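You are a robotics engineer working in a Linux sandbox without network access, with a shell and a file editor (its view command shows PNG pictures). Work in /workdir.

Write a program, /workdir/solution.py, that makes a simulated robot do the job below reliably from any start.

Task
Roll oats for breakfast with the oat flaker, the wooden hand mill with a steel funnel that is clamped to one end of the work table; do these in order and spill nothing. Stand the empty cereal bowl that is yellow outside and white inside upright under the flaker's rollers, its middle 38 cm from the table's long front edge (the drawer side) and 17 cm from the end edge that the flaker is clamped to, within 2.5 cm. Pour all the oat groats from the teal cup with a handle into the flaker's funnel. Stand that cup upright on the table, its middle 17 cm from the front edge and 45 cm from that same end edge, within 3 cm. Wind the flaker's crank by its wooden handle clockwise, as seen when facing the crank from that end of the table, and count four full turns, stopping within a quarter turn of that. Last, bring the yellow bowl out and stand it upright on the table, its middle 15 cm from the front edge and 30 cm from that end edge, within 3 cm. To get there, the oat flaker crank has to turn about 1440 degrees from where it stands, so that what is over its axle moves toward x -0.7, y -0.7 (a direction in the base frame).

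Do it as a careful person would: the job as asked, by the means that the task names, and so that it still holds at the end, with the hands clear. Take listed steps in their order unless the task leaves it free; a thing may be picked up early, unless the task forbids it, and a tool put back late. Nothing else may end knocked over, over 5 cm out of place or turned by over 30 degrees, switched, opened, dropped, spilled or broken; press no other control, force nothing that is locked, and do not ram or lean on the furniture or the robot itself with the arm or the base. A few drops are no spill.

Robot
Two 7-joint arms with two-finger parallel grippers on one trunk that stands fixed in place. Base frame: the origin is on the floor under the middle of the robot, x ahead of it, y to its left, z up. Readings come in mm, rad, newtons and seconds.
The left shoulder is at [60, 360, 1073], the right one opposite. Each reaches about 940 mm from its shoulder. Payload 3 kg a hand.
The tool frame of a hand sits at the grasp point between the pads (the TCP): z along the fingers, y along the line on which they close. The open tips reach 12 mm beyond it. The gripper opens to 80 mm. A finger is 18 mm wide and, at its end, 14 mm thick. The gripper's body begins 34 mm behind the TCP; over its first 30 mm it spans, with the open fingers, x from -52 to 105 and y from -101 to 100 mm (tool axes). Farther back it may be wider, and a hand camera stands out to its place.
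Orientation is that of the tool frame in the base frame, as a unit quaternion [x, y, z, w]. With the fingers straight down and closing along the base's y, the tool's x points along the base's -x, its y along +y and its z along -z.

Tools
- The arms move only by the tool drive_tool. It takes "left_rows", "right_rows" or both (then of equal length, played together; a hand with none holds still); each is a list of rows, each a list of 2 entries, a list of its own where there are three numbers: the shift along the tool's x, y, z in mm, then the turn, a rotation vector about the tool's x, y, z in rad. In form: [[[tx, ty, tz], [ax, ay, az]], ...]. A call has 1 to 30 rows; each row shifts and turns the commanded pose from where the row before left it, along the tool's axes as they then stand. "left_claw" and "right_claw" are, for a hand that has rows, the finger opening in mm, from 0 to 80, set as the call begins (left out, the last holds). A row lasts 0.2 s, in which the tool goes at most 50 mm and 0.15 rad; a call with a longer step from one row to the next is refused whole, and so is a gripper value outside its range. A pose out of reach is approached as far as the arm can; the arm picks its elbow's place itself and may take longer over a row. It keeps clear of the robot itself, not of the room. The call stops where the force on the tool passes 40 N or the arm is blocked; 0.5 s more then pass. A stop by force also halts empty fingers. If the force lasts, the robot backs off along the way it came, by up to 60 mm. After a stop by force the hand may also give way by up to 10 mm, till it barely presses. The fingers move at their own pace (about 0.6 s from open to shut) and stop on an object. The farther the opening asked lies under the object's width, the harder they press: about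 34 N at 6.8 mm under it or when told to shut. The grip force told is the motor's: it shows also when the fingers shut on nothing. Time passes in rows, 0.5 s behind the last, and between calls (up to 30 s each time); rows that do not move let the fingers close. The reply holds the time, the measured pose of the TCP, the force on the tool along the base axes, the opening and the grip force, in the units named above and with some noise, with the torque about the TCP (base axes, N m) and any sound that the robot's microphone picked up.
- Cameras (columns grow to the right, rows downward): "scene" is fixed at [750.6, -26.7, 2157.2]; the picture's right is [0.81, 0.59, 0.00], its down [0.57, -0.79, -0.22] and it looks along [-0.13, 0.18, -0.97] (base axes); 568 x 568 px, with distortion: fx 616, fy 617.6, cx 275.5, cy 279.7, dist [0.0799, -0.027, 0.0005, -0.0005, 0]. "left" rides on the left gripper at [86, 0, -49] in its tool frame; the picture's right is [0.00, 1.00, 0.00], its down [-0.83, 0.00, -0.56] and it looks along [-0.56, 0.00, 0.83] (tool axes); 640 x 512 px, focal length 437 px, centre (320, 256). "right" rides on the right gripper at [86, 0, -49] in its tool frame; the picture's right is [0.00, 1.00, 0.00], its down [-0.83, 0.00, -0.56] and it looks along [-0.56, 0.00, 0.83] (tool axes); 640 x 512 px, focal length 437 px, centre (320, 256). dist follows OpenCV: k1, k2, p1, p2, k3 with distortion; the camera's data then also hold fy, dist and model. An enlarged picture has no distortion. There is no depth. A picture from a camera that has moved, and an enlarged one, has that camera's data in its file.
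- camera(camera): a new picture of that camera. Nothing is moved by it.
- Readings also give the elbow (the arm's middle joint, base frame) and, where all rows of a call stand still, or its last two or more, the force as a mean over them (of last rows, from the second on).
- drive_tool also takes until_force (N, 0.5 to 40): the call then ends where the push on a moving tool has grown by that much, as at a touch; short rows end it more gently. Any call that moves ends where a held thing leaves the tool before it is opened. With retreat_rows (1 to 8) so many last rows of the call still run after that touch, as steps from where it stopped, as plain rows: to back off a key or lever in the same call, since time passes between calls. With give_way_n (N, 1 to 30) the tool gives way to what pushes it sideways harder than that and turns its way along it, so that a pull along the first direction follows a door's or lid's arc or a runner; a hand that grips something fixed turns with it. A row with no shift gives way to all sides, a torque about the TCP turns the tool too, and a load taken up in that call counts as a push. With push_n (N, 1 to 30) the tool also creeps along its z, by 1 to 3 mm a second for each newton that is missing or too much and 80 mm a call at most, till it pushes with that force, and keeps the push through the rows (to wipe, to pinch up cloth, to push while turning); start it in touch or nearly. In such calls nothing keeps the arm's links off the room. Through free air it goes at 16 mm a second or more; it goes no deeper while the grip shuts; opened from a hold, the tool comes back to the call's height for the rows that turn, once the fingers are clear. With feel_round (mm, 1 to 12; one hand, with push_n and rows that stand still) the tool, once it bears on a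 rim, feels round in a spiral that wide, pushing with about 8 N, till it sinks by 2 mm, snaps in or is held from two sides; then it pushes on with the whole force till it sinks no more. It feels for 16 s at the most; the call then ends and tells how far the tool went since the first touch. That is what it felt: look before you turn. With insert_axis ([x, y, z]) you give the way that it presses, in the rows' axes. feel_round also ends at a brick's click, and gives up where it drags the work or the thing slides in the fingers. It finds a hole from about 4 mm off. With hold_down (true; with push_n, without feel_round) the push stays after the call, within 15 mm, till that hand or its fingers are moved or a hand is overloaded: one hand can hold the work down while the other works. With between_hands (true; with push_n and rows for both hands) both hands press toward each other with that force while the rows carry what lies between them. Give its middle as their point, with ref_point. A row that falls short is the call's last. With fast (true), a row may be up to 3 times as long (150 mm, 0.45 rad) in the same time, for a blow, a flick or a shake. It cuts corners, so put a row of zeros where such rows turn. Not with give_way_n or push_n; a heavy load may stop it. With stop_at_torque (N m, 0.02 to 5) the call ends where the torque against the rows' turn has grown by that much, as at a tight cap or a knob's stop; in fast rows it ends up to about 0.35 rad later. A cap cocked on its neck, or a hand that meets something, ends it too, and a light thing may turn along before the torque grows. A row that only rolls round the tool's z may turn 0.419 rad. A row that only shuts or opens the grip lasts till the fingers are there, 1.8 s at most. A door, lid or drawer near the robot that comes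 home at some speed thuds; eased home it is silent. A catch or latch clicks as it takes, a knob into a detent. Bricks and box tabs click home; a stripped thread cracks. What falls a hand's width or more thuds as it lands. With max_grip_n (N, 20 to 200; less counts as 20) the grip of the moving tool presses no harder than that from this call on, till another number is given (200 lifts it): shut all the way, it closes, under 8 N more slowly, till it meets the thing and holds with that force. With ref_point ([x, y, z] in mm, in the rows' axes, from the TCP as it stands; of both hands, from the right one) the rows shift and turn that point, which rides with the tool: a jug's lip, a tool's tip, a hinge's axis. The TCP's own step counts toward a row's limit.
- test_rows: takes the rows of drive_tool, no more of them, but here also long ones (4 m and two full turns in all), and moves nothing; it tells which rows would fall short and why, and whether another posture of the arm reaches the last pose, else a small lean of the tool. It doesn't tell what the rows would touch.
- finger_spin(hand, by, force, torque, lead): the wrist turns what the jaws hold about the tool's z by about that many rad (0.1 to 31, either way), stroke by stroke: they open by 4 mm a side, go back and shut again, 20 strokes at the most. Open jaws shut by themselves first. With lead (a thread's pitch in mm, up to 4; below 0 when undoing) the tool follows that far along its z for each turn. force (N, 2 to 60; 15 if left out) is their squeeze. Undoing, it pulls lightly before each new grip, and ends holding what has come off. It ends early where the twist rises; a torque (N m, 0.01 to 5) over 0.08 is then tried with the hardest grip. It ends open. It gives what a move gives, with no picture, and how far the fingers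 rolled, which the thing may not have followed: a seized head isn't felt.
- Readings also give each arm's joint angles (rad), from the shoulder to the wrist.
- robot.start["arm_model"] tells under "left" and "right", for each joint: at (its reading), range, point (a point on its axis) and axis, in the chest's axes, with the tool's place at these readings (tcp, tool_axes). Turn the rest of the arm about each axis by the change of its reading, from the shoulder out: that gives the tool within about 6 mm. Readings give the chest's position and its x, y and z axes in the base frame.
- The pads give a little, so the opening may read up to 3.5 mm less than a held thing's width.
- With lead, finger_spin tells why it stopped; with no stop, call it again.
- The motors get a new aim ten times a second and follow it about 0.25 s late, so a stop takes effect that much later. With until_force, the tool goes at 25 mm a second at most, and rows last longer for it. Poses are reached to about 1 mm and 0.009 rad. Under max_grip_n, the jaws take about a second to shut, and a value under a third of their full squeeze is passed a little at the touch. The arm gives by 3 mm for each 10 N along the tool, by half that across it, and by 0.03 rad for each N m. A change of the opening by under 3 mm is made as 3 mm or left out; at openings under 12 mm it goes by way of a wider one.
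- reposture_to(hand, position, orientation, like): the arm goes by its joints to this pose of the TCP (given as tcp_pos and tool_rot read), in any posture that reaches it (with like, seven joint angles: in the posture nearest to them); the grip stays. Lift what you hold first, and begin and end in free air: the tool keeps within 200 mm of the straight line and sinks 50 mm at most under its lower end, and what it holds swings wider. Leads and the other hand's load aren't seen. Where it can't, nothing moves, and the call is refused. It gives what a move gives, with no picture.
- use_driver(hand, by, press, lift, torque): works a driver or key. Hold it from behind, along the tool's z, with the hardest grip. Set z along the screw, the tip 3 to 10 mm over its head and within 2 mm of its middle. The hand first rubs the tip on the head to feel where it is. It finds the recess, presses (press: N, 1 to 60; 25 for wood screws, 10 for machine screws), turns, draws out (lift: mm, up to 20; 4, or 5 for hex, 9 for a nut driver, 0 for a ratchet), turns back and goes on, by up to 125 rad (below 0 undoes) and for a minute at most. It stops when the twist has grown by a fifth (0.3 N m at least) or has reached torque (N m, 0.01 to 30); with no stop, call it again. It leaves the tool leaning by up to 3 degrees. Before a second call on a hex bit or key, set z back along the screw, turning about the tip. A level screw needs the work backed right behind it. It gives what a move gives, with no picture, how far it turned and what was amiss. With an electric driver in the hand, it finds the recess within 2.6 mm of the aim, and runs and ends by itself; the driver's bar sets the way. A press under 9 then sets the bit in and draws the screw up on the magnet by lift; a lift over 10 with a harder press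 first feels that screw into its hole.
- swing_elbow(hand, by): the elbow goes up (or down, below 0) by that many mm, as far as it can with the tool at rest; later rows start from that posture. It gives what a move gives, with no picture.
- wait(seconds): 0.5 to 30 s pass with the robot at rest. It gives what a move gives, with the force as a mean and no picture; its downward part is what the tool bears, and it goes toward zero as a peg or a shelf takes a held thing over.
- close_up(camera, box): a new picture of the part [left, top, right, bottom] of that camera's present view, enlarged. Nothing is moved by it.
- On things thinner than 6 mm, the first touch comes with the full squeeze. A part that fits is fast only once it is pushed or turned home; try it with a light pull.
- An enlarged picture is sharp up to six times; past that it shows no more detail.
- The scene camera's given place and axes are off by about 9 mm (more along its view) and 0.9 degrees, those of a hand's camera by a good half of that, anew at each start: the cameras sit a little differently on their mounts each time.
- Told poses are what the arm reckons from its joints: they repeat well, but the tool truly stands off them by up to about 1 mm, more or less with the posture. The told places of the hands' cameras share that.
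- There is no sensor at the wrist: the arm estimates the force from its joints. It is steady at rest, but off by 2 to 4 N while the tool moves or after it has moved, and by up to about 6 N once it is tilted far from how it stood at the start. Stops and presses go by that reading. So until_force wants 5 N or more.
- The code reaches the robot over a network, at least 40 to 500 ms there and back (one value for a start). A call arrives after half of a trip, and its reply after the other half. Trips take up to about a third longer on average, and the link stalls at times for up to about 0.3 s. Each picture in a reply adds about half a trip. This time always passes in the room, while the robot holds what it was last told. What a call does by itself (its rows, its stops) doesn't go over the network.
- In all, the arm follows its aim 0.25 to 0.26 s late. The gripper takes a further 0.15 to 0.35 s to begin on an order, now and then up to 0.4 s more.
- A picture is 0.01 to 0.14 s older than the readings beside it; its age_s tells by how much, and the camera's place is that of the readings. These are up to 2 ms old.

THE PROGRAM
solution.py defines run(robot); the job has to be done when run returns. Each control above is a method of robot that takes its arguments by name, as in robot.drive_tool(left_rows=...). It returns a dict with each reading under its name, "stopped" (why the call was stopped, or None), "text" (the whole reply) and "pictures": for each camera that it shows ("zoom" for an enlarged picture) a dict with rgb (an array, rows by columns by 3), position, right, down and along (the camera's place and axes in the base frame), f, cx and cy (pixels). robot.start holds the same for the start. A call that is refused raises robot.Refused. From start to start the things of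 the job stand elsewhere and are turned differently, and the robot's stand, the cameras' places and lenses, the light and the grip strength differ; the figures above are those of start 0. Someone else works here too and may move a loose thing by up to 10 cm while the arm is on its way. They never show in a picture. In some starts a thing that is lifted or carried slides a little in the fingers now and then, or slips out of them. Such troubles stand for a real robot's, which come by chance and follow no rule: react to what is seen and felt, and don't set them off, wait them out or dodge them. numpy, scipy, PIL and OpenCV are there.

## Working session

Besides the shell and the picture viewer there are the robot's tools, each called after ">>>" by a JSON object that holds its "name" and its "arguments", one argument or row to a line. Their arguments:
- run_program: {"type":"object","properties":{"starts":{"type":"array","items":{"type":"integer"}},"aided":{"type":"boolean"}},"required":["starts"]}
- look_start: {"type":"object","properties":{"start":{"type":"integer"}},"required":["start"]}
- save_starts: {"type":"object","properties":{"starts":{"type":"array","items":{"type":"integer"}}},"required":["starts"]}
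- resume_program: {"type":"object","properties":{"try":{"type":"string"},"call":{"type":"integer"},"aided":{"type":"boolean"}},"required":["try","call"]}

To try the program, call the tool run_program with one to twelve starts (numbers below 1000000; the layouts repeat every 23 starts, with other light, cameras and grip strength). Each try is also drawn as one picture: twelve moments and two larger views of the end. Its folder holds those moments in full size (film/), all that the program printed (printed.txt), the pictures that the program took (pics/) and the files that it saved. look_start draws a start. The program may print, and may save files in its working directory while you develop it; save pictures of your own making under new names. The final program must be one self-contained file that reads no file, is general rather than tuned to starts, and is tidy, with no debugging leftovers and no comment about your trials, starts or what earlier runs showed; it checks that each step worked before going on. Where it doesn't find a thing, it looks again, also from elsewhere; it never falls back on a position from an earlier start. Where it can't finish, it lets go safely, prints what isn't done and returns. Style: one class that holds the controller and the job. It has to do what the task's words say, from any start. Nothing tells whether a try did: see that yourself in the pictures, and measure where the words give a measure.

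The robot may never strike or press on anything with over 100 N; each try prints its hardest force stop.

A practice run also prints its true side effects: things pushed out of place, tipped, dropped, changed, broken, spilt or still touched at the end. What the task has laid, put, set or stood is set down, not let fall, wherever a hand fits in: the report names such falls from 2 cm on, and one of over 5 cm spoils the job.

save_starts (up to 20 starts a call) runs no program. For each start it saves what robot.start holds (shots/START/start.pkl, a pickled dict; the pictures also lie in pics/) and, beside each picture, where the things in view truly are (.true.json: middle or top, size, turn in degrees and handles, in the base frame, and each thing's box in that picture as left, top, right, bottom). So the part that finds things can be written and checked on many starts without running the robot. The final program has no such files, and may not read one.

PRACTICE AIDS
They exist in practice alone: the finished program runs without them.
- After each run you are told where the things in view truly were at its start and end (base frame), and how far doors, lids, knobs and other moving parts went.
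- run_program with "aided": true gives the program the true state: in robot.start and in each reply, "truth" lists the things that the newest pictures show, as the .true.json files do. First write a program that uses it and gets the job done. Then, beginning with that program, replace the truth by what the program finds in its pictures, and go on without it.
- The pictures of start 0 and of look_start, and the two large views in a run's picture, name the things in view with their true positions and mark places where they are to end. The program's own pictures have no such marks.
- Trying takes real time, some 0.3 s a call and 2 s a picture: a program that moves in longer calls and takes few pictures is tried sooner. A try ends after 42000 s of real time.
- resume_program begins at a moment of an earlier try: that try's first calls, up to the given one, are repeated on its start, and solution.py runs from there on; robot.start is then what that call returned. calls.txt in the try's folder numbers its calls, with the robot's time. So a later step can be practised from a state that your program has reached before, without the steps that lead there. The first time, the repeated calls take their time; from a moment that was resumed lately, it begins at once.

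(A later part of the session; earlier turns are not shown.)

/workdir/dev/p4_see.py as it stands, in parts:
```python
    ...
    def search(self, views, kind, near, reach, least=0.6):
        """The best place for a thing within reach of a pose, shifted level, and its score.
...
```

>>> {"name": "run_program", "arguments": {
  "starts": [7,9,12,13,15,16,17,18,19,20,21,22],
  "aided": true
}}

```text
start 7: the program ran to its end; ended at 173 s after 111 calls; force stops 0; side effects: none; picture: runs/012_start7/film.png
truly, at the start (base frame, mm): cereal bowl middle [535.0, -119.0, 930.0], turned 131.0 degrees; work table top [1188.0, -438.0, 900.0], turned -45.0 degrees; groat scoop middle [771.0, -329.0, 935.0], turned -135.0 degrees; oat flaker hopper middle [573.0, 177.0, 1171.0], turned -135.0 degrees; oat flaker crank middle [475.0, 273.0, 1014.0], turned to 0.0 degrees (shut 0.0, open 360.0)
truly, at the end (base frame, mm): cereal bowl middle [550.0, -154.0, 930.0], turned 99.0 degrees; groat scoop middle [677.0, -238.0, 935.0], turned -127.0 degrees; oat flaker hopper middle [573.0, 177.0, 1171.0], turned -135.0 degrees; oat flaker crank middle [475.0, 273.0, 1014.0], turned to 0.0 degrees (shut 0.0, open 360.0)
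truly, parts that move: oat flaker crank turns from 0 (shut) to 360 (open) degrees: 0 at the start, 0 to 0 on the way, 0 at the end; left work table drawer slides from 0 (shut) to 429 (open) mm: 0 at the start, 0 to 0 on the way, 0 at the end
Done: the oats are rolled, and the cup and the bowl stand at their places.

start 9: the program ran to its end; ended at 178 s after 102 calls; force stops 0; side effects: none; picture: runs/012_start9/film.png
truly, at the start (base frame, mm): cereal bowl middle [377.0, -23.0, 930.0], turned -135.0 degrees; work table top [1188.0, -438.0, 900.0], turned -45.0 degrees; groat scoop middle [587.0, -70.0, 935.0], turned -135.0 degrees; oat flaker hopper middle [573.0, 177.0, 1171.0], turned -135.0 degrees; oat flaker crank middle [475.0, 273.0, 1014.0], turned to 0.0 degrees (shut 0.0, open 360.0)
truly, at the end (base frame, mm): cereal bowl middle [547.0, -154.0, 930.0], turned 179.0 degrees; groat scoop middle [674.0, -240.0, 935.0], turned -106.0 degrees; oat flaker hopper middle [573.0, 177.0, 1171.0], turned -135.0 degrees; oat flaker crank middle [475.0, 273.0, 1014.0], turned to 0.0 degrees (shut 0.0, open 360.0)
truly, parts that move: oat flaker crank turns from 0 (shut) to 360 (open) degrees: 0 at the start, 0 to 0 on the way, 0 at the end; left work table drawer slides from 0 (shut) to 429 (open) mm: 0 at the start, 0 to 0 on the way, 0 at the end
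Done: the oats are rolled, and the cup and the bowl stand at their places.

start 12: the program ran to its end; ended at 167 s after 103 calls; force stops 0; side effects: none; picture: runs/012_start12/film.png
truly, at the start (base frame, mm): cereal bowl middle [562.0, -78.0, 930.0], turned 46.0 degrees; work table top [1329.0, -438.0, 900.0], turned -45.0 degrees; groat scoop middle [672.0, -280.0, 935.0], turned -135.0 degrees; oat flaker hopper middle [714.0, 177.0, 1171.0], turned -135.0 degrees; oat flaker crank middle [616.0, 273.0, 1014.0], turned to 0.0 degrees (shut 0.0, open 360.0)
truly, at the end (base frame, mm): cereal bowl middle [692.0, -156.0, 930.0], turned 53.0 degrees; groat scoop middle [821.0, -241.0, 935.0], turned -147.0 degrees; oat flaker hopper middle [714.0, 177.0, 1171.0], turned -135.0 degrees; oat flaker crank middle [616.0, 273.0, 1014.0], turned to 0.0 degrees (shut 0.0, open 360.0)
truly, parts that move: oat flaker crank turns from 0 (shut) to 360 (open) degrees: 0 at the start, 0 to 0 on the way, 0 at the end; left work table drawer slides from 0 (shut) to 429 (open) mm: 0 at the start, 0 to 0 on the way, 0 at the end
Done: the oats are rolled, and the cup and the bowl stand at their places.

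start 13: the program ran to its end; ended at 202 s after 103 calls; force stops 0; side effects: none; picture: runs/012_start13/film.png
truly, at the start (base frame, mm): cereal bowl middle [502.0, -99.0, 930.0], turned 144.0 degrees; work table top [1188.0, -438.0, 900.0], turned -45.0 degrees; groat scoop middle [703.0, -408.0, 935.0], turned -135.0 degrees; oat flaker hopper middle [573.0, 177.0, 1171.0], turned -135.0 degrees; oat flaker crank middle [475.0, 273.0, 1014.0], turned to 0.0 degrees (shut 0.0, open 360.0)
truly, at the end (base frame, mm): cereal bowl middle [549.0, -156.0, 930.0], turned 117.0 degrees; groat scoop middle [676.0, -234.0, 935.0], turned -105.0 degrees; oat flaker hopper middle [573.0, 177.0, 1171.0], turned -135.0 degrees; oat flaker crank middle [475.0, 273.0, 1014.0], turned to 0.0 degrees (shut 0.0, open 360.0)
truly, parts that move: oat flaker crank turns from 0 (shut) to 360 (open) degrees: 0 at the start, 0 to 0 on the way, 0 at the end; left work table drawer slides from 0 (shut) to 429 (open) mm: 0 at the start, 0 to 0 on the way, 0 at the end
Done: the oats are rolled, and the cup and the bowl stand at their places.

start 15: the program ran to its end; ended at 210 s after 129 calls; force stops 0; side effects: none; picture: runs/012_start15/film.png
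truly, at the start (base frame, mm): cereal bowl middle [337.0, -57.0, 930.0], turned 31.0 degrees; work table top [1117.0, -509.0, 900.0], turned -45.0 degrees; groat scoop middle [589.0, -128.0, 935.0], turned -135.0 degrees; oat flaker hopper middle [502.0, 106.0, 1171.0], turned -135.0 degrees; oat flaker crank middle [404.0, 202.0, 1014.0], turned to 0.0 degrees (shut 0.0, open 360.0)
truly, at the end (base frame, mm): cereal bowl middle [483.0, -229.0, 930.0], turned -96.0 degrees; work table top [1117.0, -509.0, 900.0], turned -45.0 degrees; groat scoop middle [610.0, -315.0, 935.0], turned -164.0 degrees; oat flaker hopper middle [502.0, 106.0, 1171.0], turned -135.0 degrees; oat flaker crank middle [404.0, 202.0, 1014.0], turned to 0.0 degrees (shut 0.0, open 360.0)
truly, parts that move: oat flaker crank turns from 0 (shut) to 360 (open) degrees: 0 at the start, 0 to 0 on the way, 0 at the end; left work table drawer slides from 0 (shut) to 429 (open) mm: 0 at the start, 0 to 0 on the way, 0 at the end
Done: the oats are rolled, and the cup and the bowl stand at their places.

start 16: the program ran to its end; ended at 156 s after 104 calls; force stops 0; side effects: none; picture: runs/012_start16/film.png
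truly, at the start (base frame, mm): cereal bowl middle [578.0, 23.0, 930.0], turned 150.0 degrees; work table top [1259.0, -368.0, 900.0], turned -45.0 degrees; groat scoop middle [735.0, -245.0, 935.0], turned -135.0 degrees; oat flaker hopper middle [643.0, 247.0, 1171.0], turned -135.0 degrees; oat flaker crank middle [546.0, 344.0, 1014.0], turned to 0.0 degrees (shut 0.0, open 360.0)
truly, at the end (base frame, mm): cereal bowl middle [621.0, -83.0, 930.0], turned 134.0 degrees; groat scoop middle [754.0, -164.0, 935.0], turned -125.0 degrees; oat flaker hopper middle [643.0, 247.0, 1171.0], turned -135.0 degrees; oat flaker crank middle [546.0, 344.0, 1014.0], turned to 0.0 degrees (shut 0.0, open 360.0)
truly, parts that move: oat flaker crank turns from 0 (shut) to 360 (open) degrees: 0 at the start, 0 to 0 on the way, 0 at the end; left work table drawer slides from 0 (shut) to 429 (open) mm: 0 at the start, 0 to 0 on the way, 0 at the end
Done: the oats are rolled, and the cup and the bowl stand at their places.

start 17: the program ran to its end; ended at 196 s after 102 calls; force stops 0; side effects: none; picture: runs/012_start17/film.png
truly, at the start (base frame, mm): cereal bowl middle [506.0, -127.0, 930.0], turned 131.0 degrees; work table top [1188.0, -438.0, 900.0], turned -45.0 degrees; groat scoop middle [611.0, -232.0, 935.0], turned -135.0 degrees; oat flaker hopper middle [573.0, 177.0, 1171.0], turned -135.0 degrees; oat flaker crank middle [475.0, 273.0, 1014.0], turned to 0.0 degrees (shut 0.0, open 360.0)
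truly, at the end (base frame, mm): cereal bowl middle [550.0, -154.0, 930.0], turned 130.0 degrees; groat scoop middle [679.0, -234.0, 935.0], turned -107.0 degrees; oat flaker hopper middle [573.0, 177.0, 1171.0], turned -135.0 degrees; oat flaker crank middle [475.0, 273.0, 1014.0], turned to 0.0 degrees (shut 0.0, open 360.0)
truly, parts that move: oat flaker crank turns from 0 (shut) to 360 (open) degrees: 0 at the start, 0 to 0 on the way, 0 at the end; left work table drawer slides from 0 (shut) to 429 (open) mm: 0 at the start, 0 to 0 on the way, 0 at the end
Done: the oats are rolled, and the cup and the bowl stand at their places.

start 18: the program ran to its end; ended at 297 s after 158 calls; force stops 0; side effects: none; picture: runs/012_start18/film.png
truly, at the start (base frame, mm): cereal bowl middle [548.0, -8.0, 930.0], turned -59.0 degrees; work table top [1329.0, -368.0, 900.0], turned -45.0 degrees; groat scoop middle [716.0, -260.0, 935.0], turned -135.0 degrees; oat flaker hopper middle [714.0, 247.0, 1171.0], turned -135.0 degrees; oat flaker crank middle [616.0, 344.0, 1014.0], turned to 0.0 degrees (shut 0.0, open 360.0)
truly, at the end (base frame, mm): cereal bowl middle [693.0, -82.0, 930.0], turned -55.0 degrees; groat scoop middle [828.0, -177.0, 935.0], turned 154.0 degrees; oat flaker hopper middle [714.0, 247.0, 1171.0], turned -135.0 degrees; oat flaker crank middle [616.0, 344.0, 1014.0], turned to 0.0 degrees (shut 0.0, open 360.0)
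truly, parts that move: oat flaker crank turns from 0 (shut) to 360 (open) degrees: 0 at the start, 0 to 0 on the way, 0 at the end; left work table drawer slides from 0 (shut) to 429 (open) mm: 0 at the start, 0 to 0 on the way, 0 at the end
Done: the oats are rolled, and the cup and the bowl stand at their places.

start 19: the program ran to its end; ended at 194 s after 103 calls; force stops 0; side effects: none; picture: runs/012_start19/film.png
truly, at the start (base frame, mm): cereal bowl middle [588.0, -81.0, 930.0], turned -127.0 degrees; work table top [1329.0, -438.0, 900.0], turned -45.0 degrees; groat scoop middle [856.0, -302.0, 935.0], turned -135.0 degrees; oat flaker hopper middle [714.0, 177.0, 1171.0], turned -135.0 degrees; oat flaker crank middle [616.0, 273.0, 1014.0], turned to 0.0 degrees (shut 0.0, open 360.0)
truly, at the end (base frame, mm): cereal bowl middle [691.0, -154.0, 930.0], turned -126.0 degrees; groat scoop middle [822.0, -240.0, 935.0], turned -145.0 degrees; oat flaker hopper middle [714.0, 177.0, 1171.0], turned -135.0 degrees; oat flaker crank middle [616.0, 273.0, 1014.0], turned to 0.0 degrees (shut 0.0, open 360.0)
truly, parts that move: oat flaker crank turns from 0 (shut) to 360 (open) degrees: 0 at the start, 0 to 0 on the way, 0 at the end; left work table drawer slides from 0 (shut) to 429 (open) mm: 0 at the start, 0 to 0 on the way, 0 at the end
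Done: the oats are rolled, and the cup and the bowl stand at their places.

start 20: the program ran to its end; ended at 244 s after 130 calls; force stops 0; side effects: none; picture: runs/012_start20/film.png
truly, at the start (base frame, mm): cereal bowl middle [611.0, -58.0, 930.0], turned 139.0 degrees; work table top [1329.0, -368.0, 900.0], turned -45.0 degrees; groat scoop middle [835.0, -275.0, 935.0], turned -135.0 degrees; oat flaker hopper middle [714.0, 247.0, 1171.0], turned -135.0 degrees; oat flaker crank middle [616.0, 344.0, 1014.0], turned to 0.0 degrees (shut 0.0, open 360.0)
truly, at the end (base frame, mm): cereal bowl middle [692.0, -86.0, 930.0], turned 137.0 degrees; groat scoop middle [819.0, -184.0, 935.0], turned 134.0 degrees; oat flaker hopper middle [714.0, 247.0, 1171.0], turned -135.0 degrees; oat flaker crank middle [616.0, 344.0, 1014.0], turned to 0.0 degrees (shut 0.0, open 360.0)
truly, parts that move: oat flaker crank turns from 0 (shut) to 360 (open) degrees: 0 at the start, 0 to 0 on the way, 0 at the end; left work table drawer slides from 0 (shut) to 429 (open) mm: 0 at the start, 0 to 0 on the way, 0 at the end
Done: the oats are rolled, and the cup and the bowl stand at their places.

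start 21: the program ran to its end; ended at 160 s after 102 calls; force stops 0; side effects: none; picture: runs/012_start21/film.png
truly, at the start (base frame, mm): cereal bowl middle [532.0, -44.0, 930.0], turned 128.0 degrees; work table top [1259.0, -438.0, 900.0], turned -45.0 degrees; groat scoop middle [811.0, -285.0, 935.0], turned -135.0 degrees; oat flaker hopper middle [643.0, 177.0, 1171.0], turned -135.0 degrees; oat flaker crank middle [546.0, 273.0, 1014.0], turned to 0.0 degrees (shut 0.0, open 360.0)
truly, at the end (base frame, mm): cereal bowl middle [621.0, -155.0, 930.0], turned 99.0 degrees; work table top [1259.0, -438.0, 900.0], turned -45.0 degrees; groat scoop middle [752.0, -237.0, 935.0], turned -127.0 degrees; oat flaker hopper middle [643.0, 177.0, 1171.0], turned -135.0 degrees; oat flaker crank middle [546.0, 273.0, 1014.0], turned to 0.0 degrees (shut 0.0, open 360.0)
truly, parts that move: oat flaker crank turns from 0 (shut) to 360 (open) degrees: 0 at the start, 0 to 0 on the way, 0 at the end; left work table drawer slides from 0 (shut) to 429 (open) mm: 0 at the start, 0 to 0 on the way, 0 at the end
Done: the oats are rolled, and the cup and the bowl stand at their places.

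start 22: the program ran to its end; ended at 203 s after 127 calls; force stops 0; side effects: none; picture: runs/012_start22/film.png
truly, at the start (base frame, mm): cereal bowl middle [585.0, -176.0, 930.0], turned -131.0 degrees; work table top [1259.0, -509.0, 900.0], turned -45.0 degrees; groat scoop middle [731.0, -106.0, 935.0], turned -135.0 degrees; oat flaker hopper middle [643.0, 106.0, 1171.0], turned -135.0 degrees; oat flaker crank middle [546.0, 202.0, 1014.0], turned to 0.0 degrees (shut 0.0, open 360.0)
truly, at the end (base frame, mm): cereal bowl middle [624.0, -219.0, 930.0], turned -179.0 degrees; groat scoop middle [750.0, -309.0, 935.0], turned -125.0 degrees; oat flaker hopper middle [643.0, 106.0, 1171.0], turned -135.0 degrees; oat flaker crank middle [546.0, 202.0, 1014.0], turned to 0.0 degrees (shut 0.0, open 360.0)
truly, parts that move: oat flaker crank turns from 0 (shut) to 360 (open) degrees: 0 at the start, 0 to 0 on the way, 0 at the end; left work table drawer slides from 0 (shut) to 429 (open) mm: 0 at the start, 0 to 0 on the way, 0 at the end
Done: the oats are rolled, and the cup and the bowl stand at their places.
```

```bash
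cd /workdir; cat > dev/brief.py <<'E'
import sys,re,glob,numpy as np
# anomalies of runs
for d in sorted(glob.glob('/workdir/runs/'+sys.argv[1]+'_*'),key=lambda d:int(d.split('start')[-1])):
    L=open(d+'/dev.txt').read().split('\n'); print('==',d.split('/')[-1],L[-2]); mx={}
    for l in L:
        m=re.search(r'TRUE(\(old\))? \[(.*?)\] h(\S+) t(\S+) ERR \[(.*?)\]',l)
        if m:
            e=np.array(m[5].split(),float); tilt=float(m[4]); w=l.split()
            key=w[2]+' '+(w[3] if w[2]=='held' else 'scene' if w[3]=='scene' else 'hand')
            if not m[1]: mx[key]=max(mx.get(key,0),round(float(np.linalg.norm(e)),1))
            if ' False ' in l or (not m[1] and np.linalg.norm(e)>(14 if 'scene' in key else 7)) or tilt>7: print('  ',l[:170])
        elif re.search('False|REFUSED|TRAVEL|SHORT|NOT|stops so|None|left the|fell|thud|sound|heard|Stopped',l) or ('groats' in l and not l.endswith('0.000')): print('  ',l[:210])
    print('   max',mx, 'plans',[' '.join(l.split()[3:6]).replace("'",'').replace('(','').replace(',','') for l in L if ' plan ' in l])
E
python dev/brief.py 012
```

```text
== 012_start7 #111 t170 end 560s real
   max {'sight scene': 8.2, 'sight hand': 4.2, 'held bowl': 2.3, 'held cup': 4.4} plans ['transfer right 0.61', 'transfer right 0.61', 'pour right 3.51', 'transfer right 0.61']
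== 012_start9 #102 t174 end 546s real
   max {'sight scene': 6.6, 'sight hand': 5.2, 'held bowl': 5.9, 'held cup': 3.8} plans ['transfer right 2.15', 'pour right 3.26', 'transfer right 1.31']
== 012_start12 #103 t164 end 525s real
      #9 reposture_to REFUSED it found no way there; nothing moved
   #9 t8 TRAVEL left False 0.82 look_at
   max {'sight scene': 4.1, 'sight hand': 3.0, 'held bowl': 4.2, 'held cup': 1.9} plans ['transfer right 0.62', 'pour right 4.08', 'transfer right 0.9']
== 012_start13 #103 t197 end 582s real
   max {'sight scene': 3.9, 'sight hand': 3.2, 'held bowl': 3.6, 'held cup': 3.1} plans ['transfer right 0.61', 'pour right 3.37', 'transfer right 0.69']
== 012_start15 #129 t208 end 687s real
   #55 t89 held cup True w67.9 (299.8,195.1,35.3 h30 t0.1) -> (299.8,195.1,35.3 h30 t0.1)  TRUE [314.3 197.1  36. ] h30 t17 ERR [ 6.3 10.1 33.7]
   max {'sight scene': 3.7, 'sight hand': 4.3, 'held bowl': 3.1, 'held cup': 35.7} plans ['transfer right 1.54', 'pour left 5.25', 'transfer right 2.61', 'pour right 3.86', 'transfer right 0.61', 'transfer right 0.25']
== 012_start16 #104 t154 end 514s real
   max {'sight scene': 7.1, 'sight hand': 3.9, 'held bowl': 6.8, 'held cup': 4.1} plans ['transfer right 0.64', 'pour right 4.18', 'transfer right 1.05']
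== 012_start17 #102 t192 end 573s real
   max {'sight scene': 5.4, 'sight hand': 4.5, 'held bowl': 4.4, 'held cup': 4.2} plans ['transfer right 0.66', 'pour right 2.96', 'transfer right 0.63']
== 012_start18 #158 t293 end 857s real
   #91 t178 held cup True w69.1 (70.6,353.6,326.6 h60 t0.2) -> (70.6,353.6,326.6 h60 t0.2)  TRUE [ 79.6 373.8 368. ] h57 t3 ERR [ 0.1  3.8 -6.6]
   #94 t186 held cup True w68.0 (440.8,164.7,35.2 h20 t0.1) -> (440.8,164.7,35.2 h20 t0.1)  TRUE [456.4 173.7  79. ] h16 t12 ERR [ 5.   4.8 -9. ]
   #99 t196 sight left cup True 1.00 (432.0,159.0,0.0 h94 t0.0)  TRUE [451.5 168.8  35. ] h17 t0 ERR [-22.6  19.2  -0.2]
   #103 t203 sight scene cup True 1.00 (430.5,162.5,0.0 h94 t0.0)  TRUE [451.5 168.8  35. ] h17 t0 ERR [-24.1  22.7  -0.2]
   max {'sight scene': 33.1, 'sight hand': 29.7, 'held bowl': 2.9, 'held cup': 11.4} plans ['transfer right 0.74', 'pour right 8.0', 'transfer right 5.7', 'pour left 3.78', 'transfer right 0.27', 'transfer right 0.2', 'transfer right 0.86']
== 012_start19 #103 t190 end 570s real
      #9 reposture_to REFUSED it found no way there; nothing moved
   #9 t11 TRAVEL left False 0.83 look_at
   max {'sight scene': 5.8, 'sight hand': 3.8, 'held bowl': 3.0, 'held cup': 2.8} plans ['transfer right 0.64', 'pour right 4.75', 'transfer right 0.71']
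== 012_start20 #130 t240 end 732s real
      #9 reposture_to REFUSED it found no way there; nothing moved
   #9 t10 TRAVEL left False 0.84 look_at
   max {'sight scene': 3.5, 'sight hand': 3.5, 'held bowl': 3.2, 'held cup': 3.7} plans ['transfer right 0.63', 'pour right 7.6', 'transfer right 3.29', 'pour left 3.61', 'transfer right 0.87']
== 012_start21 #102 t157 end 513s real
   max {'sight scene': 8.6, 'sight hand': 5.0, 'held bowl': 2.9, 'held cup': 4.4} plans ['transfer right 0.75', 'pour right 3.46', 'transfer right 0.65']
== 012_start22 #127 t201 end 655s real
   #117 t190 held bowl True w2.6 (299.0,149.6,34.1 h-60 t0.3) -> (299.0,149.6,34.1 h-60 t0.3)  TRUE [294.5 156.   51. ] h46 t2 ERR [ 5.4 -4.7 12.2]
   max {'sight scene': 5.5, 'sight hand': 5.0, 'held bowl': 14.1, 'held cup': 3.0} plans ['transfer right 2.12', 'pour right 6.75', 'transfer right 2.93', 'pour right 3.17', 'transfer right 1.02']
```

```bash
cd /workdir; ls dev runs; wc -l dev/p*.py; cat dev/build.sh; cat dev/p0_head.py
```

```text
dev:
base.py
brief.py
build.sh
e1.py
e2.py
e3.py
e4.py
fing.py
kin.py
m2.py
m3.py
meas.py
mont.py
ns.py
off1.py
off2.py
off3.py
off4.py
off5.py
off6.py
off7.py
off8.py
p0_head.py
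p2_class.py
p3_move.py
p4_see.py
p5_job.py
p8_nowind.py
p8_room.py
p8_survey.py
p9_log.py
rl.py
sub.py
truth.py

runs:
003_start0
004_start0
005_start0
006_start1
007_start1
008_start0
008_start1
008_start14
008_start15
008_start2
008_start22
008_start3
008_start4
009_start1
009_start2
010_start0
010_start10
010_start11
010_start14
010_start15
010_start3
010_start4
010_start5
010_start6
010_start7
010_start8
010_start9
011_start0
012_start12
012_start13
012_start15
012_start16
012_start17
012_start18
012_start19
012_start20
012_start21
012_start22
012_start7
012_start9
  185 dev/p0_head.py
  350 dev/p2_class.py
  111 dev/p3_move.py
  269 dev/p4_see.py
  331 dev/p5_job.py
    2 dev/p8_nowind.py
   13 dev/p8_room.py
   10 dev/p8_survey.py
  102 dev/p9_log.py
 1373 total
#!/bin/sh
cd /workdir
{ cat dev/p0_head.py; echo; cat dev/p2_class.py; echo; cat dev/p3_move.py dev/p4_see.py dev/p5_job.py; [ "$1" = dev ] && cat dev/p9_log.py; } > solution.py
python -m pyflakes solution.py 2>/dev/null; python -c "import ast;ast.parse(open('solution.py').read())"; wc -l solution.py
"""Roll oats with the oat flaker: bowl under it, pour, set the cup down, crank, bowl out.

Lengths are in mm. Unless said otherwise, places are in the table's frame: its origin is the
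corner of the top where the front edge meets the flaker's end, u runs along the front edge,
v towards the back and z up. A pose is a 4 x 4 matrix.
"""
from itertools import chain, product

import cv2
import numpy as np
from numpy.linalg import inv, norm
from scipy.optimize import least_squares
from scipy.spatial.transform import Rotation

U, V, UP = np.eye(3)
DEG = np.pi / 180
HANDS = ("right", "left")

# The job.
BOWL_UNDER_ROLLERS = np.array([170.0, 380.0, 0.0])
CUP_PLACE = np.array([450.0, 170.0, 0.0])
BOWL_PLACE = np.array([300.0, 150.0, 0.0])
CRANK_TURNS = 4
TABLE_HEADING = -45 * DEG           # of u, about: over the axle the crank is to move along -v

# Sizes of the things. The flaker's are taken from the point of the table under its funnel.
TABLE_HEIGHT, TABLE_THICKNESS = 900.0, 44.0
FLAKER_SEAT = np.array([80.0, 400.0, 0.0])
FUNNEL_RADIUS, FUNNEL_TOP = 59.0, 302.0
CRANK_CENTRE = np.array([-160.0, 0.0, 175.0])       # of the circle that the handle's middle runs on
CRANK_RADIUS = 100.0
HUB_FACE, HUB_RADIUS = np.array([-125.0, 0.0, 174.0]), 11.8
RADIUS = {"bowl": 70.7, "cup": 34.3}
HEIGHT = {"bowl": 59.5, "cup": 70.0}
BOWL_WHITE, CUP_MOUTH = 68.5, 31.5                   # radii inside the rims
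BOWL_WALL_SLANT = 26 * DEG
CUP_MIDDLE = np.array([10.0, 0.0, 0.0])              # between its axis and the middle of its outline
CUP_HANDLE = np.array([[42, 0, 60], [56, 0, 60], [68, 0, 56], [74, 0, 44], [71, 0, 30],
                       [58, 0, 20], [42, 0, 15]], float)

# Obstacles, as low corner and high corner.
FLAKER_BOXES = [([-90, -46, 0], [-57, 46, 250]), ([-90, -53, 133], [72, 53, 245]),
                ([-100, -38, -120], [0, 38, 12]), ([-60, -60, 245], [60, 60, 262])]
TABLE_BOX = ([0, 0, -900], [1900, 800, 0])
ROOM_BOXES = [([395, 270, 0], [1900, 500, 55]),          # the table's middle and back, with other things
              ([0, 490, 0], [1900, 800, 130]), ([0, 640, 0], [400, 800, 220]),
              ([400, 560, 0], [1900, 800, 600]),
              ([20, 570, 600], [1900, 800, 1500]), ([220, 620, 470], [1900, 800, 600]),    # the shelves
              ([-2000, 800, -900], [2000, 900, 1500]),   # the wall
              ([-2000, 745, 0], [-80, 800, 250]),        # the door's handle
              ([-2000, -2000, -900], [2000, 800, -160])]   # all that is as low as the robot's trunk
WORK_MIDDLE = np.array([300.0, 200.0, 0.0])              # of the free part of the table
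FREE_PLACES = [np.array([u, v, 0.0]) for u in (120, 210, 300) for v in (105, 195)]

# The hand, in its tool frame. The balls cover the left one; the right one is its mirror image.
CAMERA = np.array([[0, -0.8268, -0.5625, 86], [1, 0, 0, 0], [0, -0.5625, 0.8268, -49], [0, 0, 0, 1]])
PAD_SIDE, PAD_THICKNESS, PAD_HEEL, PAD_TIP = 8.0, 9.8, -4.0, 11.3
HAND_BALLS = np.array(
    [[0, y, -55, 22] for y in range(-80, 81, 20)] + [[0, y, -72, 31] for y in (-60, -30, 0, 30, 60)]
    + [[x, y, z, 9] for x in (-11, 11) for y in (-93, 93) for z in (-42, -64, -86)]
    + [[-35, 0, -52, 20], [-35, 0, -72, 20], [93, 0, -57, 24], [55, 0, -75, 12]]
    + [[0, 60, -125, 34], [-15, -60, -95, 14], [-15, -88, -95, 12]]
    + [[0, 0, z, 52] for z in (-135, -180, -235)], float)

# Planning.
CARRY_HEIGHT = 35.0
STANDOFF = 100.0
MIN_CLEARANCE, GOOD_CLEARANCE = 6.0, 35.0
ROUTES = ((0, CARRY_HEIGHT, 0), (0.2, CARRY_HEIGHT, 80), (0.2, CARRY_HEIGHT, -80),
          (1.0, 110, 0))                                 # cost, height and bend of a carry
OPENING = {"bowl": 36.0, "cup": 80.0, "crank": 50.0}
WIDTH = {"bowl": 7.0, "cup": 67.0, "crank": 27.0}        # between the fingers that hold it
LIP_SHORT = 15.0                                         # of the funnel's middle
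POUR_TILT = 125 * DEG
STROKE = 60 * DEG
EASY = 4.0                                               # the cost of a plan that is good enough
ATTEMPTS = 7
REST = np.array([-0.25, -0.6, 0, 1.7, 0, 2.0, -0.6])     # drawn in and turned outwards, the hand high
STILL = [[0, 0, 0], [0, 0, 0]]


def shift(offset):
    """The pose that only shifts."""
    result = np.eye(4)
    result[:3, 3] = offset
    return result


def turn(axis, angle=1.0):
    """The pose that only turns, by the rotation vector axis * angle."""
    result = np.eye(4)
    result[:3, :3] = Rotation.from_rotvec(np.multiply(axis, angle)).as_matrix()
    return result


def aim(place, z, x):
    """The pose at a place whose z axis is given and whose x axis is as near to x as can be."""
    z = z / norm(z)
    x = x - z * (x @ z)
    x = x / norm(x)
    result = shift(place)
    result[:3, :3] = np.column_stack([x, np.cross(z, x), z])
    return result


def apply(pose, points):
    """Points moved by a pose; with several poses, one set of points for each."""
    if pose.ndim == 2:
        return points @ pose[:3, :3].T + pose[:3, 3]
    return points @ pose[:, :3, :3].transpose(0, 2, 1) + pose[:, None, :3, 3]


def level(angle):
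    """Level unit vectors with these headings."""
    return np.stack([np.cos(angle), np.sin(angle), np.zeros_like(angle, float)], -1)


def heading(vector):
    return np.arctan2(vector[1], vector[0])


def wrap(angle):
    return (angle + np.pi) % (2 * np.pi) - np.pi


def apart(pose, other):
    return norm((pose - other)[:3, 3])


def upright(pose):
    """The pose stood upright on the table, with its place and heading kept."""
    return shift(pose[:3, 3] * [1, 1, 0]) @ turn(UP, heading(pose[:, 0]))


def steps_between(starts, ends, step, swing):
    """Poses along the straight ways from starts to ends, in equally many steps for all."""
    spin = Rotation.from_matrix(starts[:, :3, :3].transpose(0, 2, 1) @ ends[:, :3, :3]).as_rotvec()
    travel = ends[:, :3, 3] - starts[:, :3, 3]
    count = int(np.ceil(max(norm(travel, axis=1).max() / step, norm(spin, axis=1).max() / swing, 1)))
    each = Rotation.from_rotvec(spin / count).as_matrix()
    poses = starts
    for _ in range(count):
        poses = poses.copy()
        poses[:, :3, :3] = poses[:, :3, :3] @ each
        poses[:, :3, 3] += travel / count
        yield poses


def grid(reach, step, dimensions=2):
    """Offsets within reach, evenly spaced over the first two or all three axes."""
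    line = np.arange(-int(reach / step), int(reach / step) + 1) * step
    return np.stack(np.meshgrid(line, line, line if dimensions == 3 else [0.0]), -1).reshape(-1, 3)


def share(scores, least):
    """The mean of the scores that are not NaN, counting at least the share least of them all."""
    return np.nansum(scores, -1) / np.maximum(np.isfinite(scores).sum(-1), least * scores.shape[-1])


def spots_at(kind, place):
    """The poses in which a thing may stand with its middle at a place, each with a cost. The cup's
    middle lies a little towards its handle, which is to keep out of the bowl's way."""
    if kind == "bowl":
        return [(0, shift(place) @ turn(UP, angle * DEG)) for angle in range(0, 360, 30)]
    return [(0, shift(place) @ turn(UP, angle * DEG) @ shift(-CUP_MIDDLE)) for angle in range(-120, 121, 20)]


def lifting_way(low, high):
    """Poses of the cup on its way from the table to a pose over the funnel, round the flaker's head."""
    away = (low - high)[:3, 3] * [1, 1, 0]
    spin = wrap(heading(high[:, 0]) - heading(low[:, 0]))
    beside = high[:3, 3] + away * min(1, 190 / max(norm(away), 1))
    return [shift(UP * max(low[2, 3], 90)) @ upright(low),
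            shift(beside) @ turn(UP, heading(low[:, 0]) + 0.8 * spin), high]


def thing_balls(kind):
    """Balls (middle, radius) that cover the bowl's or the cup's outline, in its own frame."""
    ring = level(np.arange(12) * 30 * DEG)
    rim = np.c_[ring * (RADIUS[kind] - 3) + UP * (HEIGHT[kind] - 3), np.full(12, 5)]
    foot = np.c_[ring[::2] * 26 + UP * 5, np.full(6, 6)]
    if kind == "bowl":
        return np.vstack([rim, foot, np.c_[ring * 50 + UP * 28, np.full(12, 6)]])
    return np.vstack([rim, foot, np.c_[CUP_HANDLE, np.full(len(CUP_HANDLE), 7)]])
```

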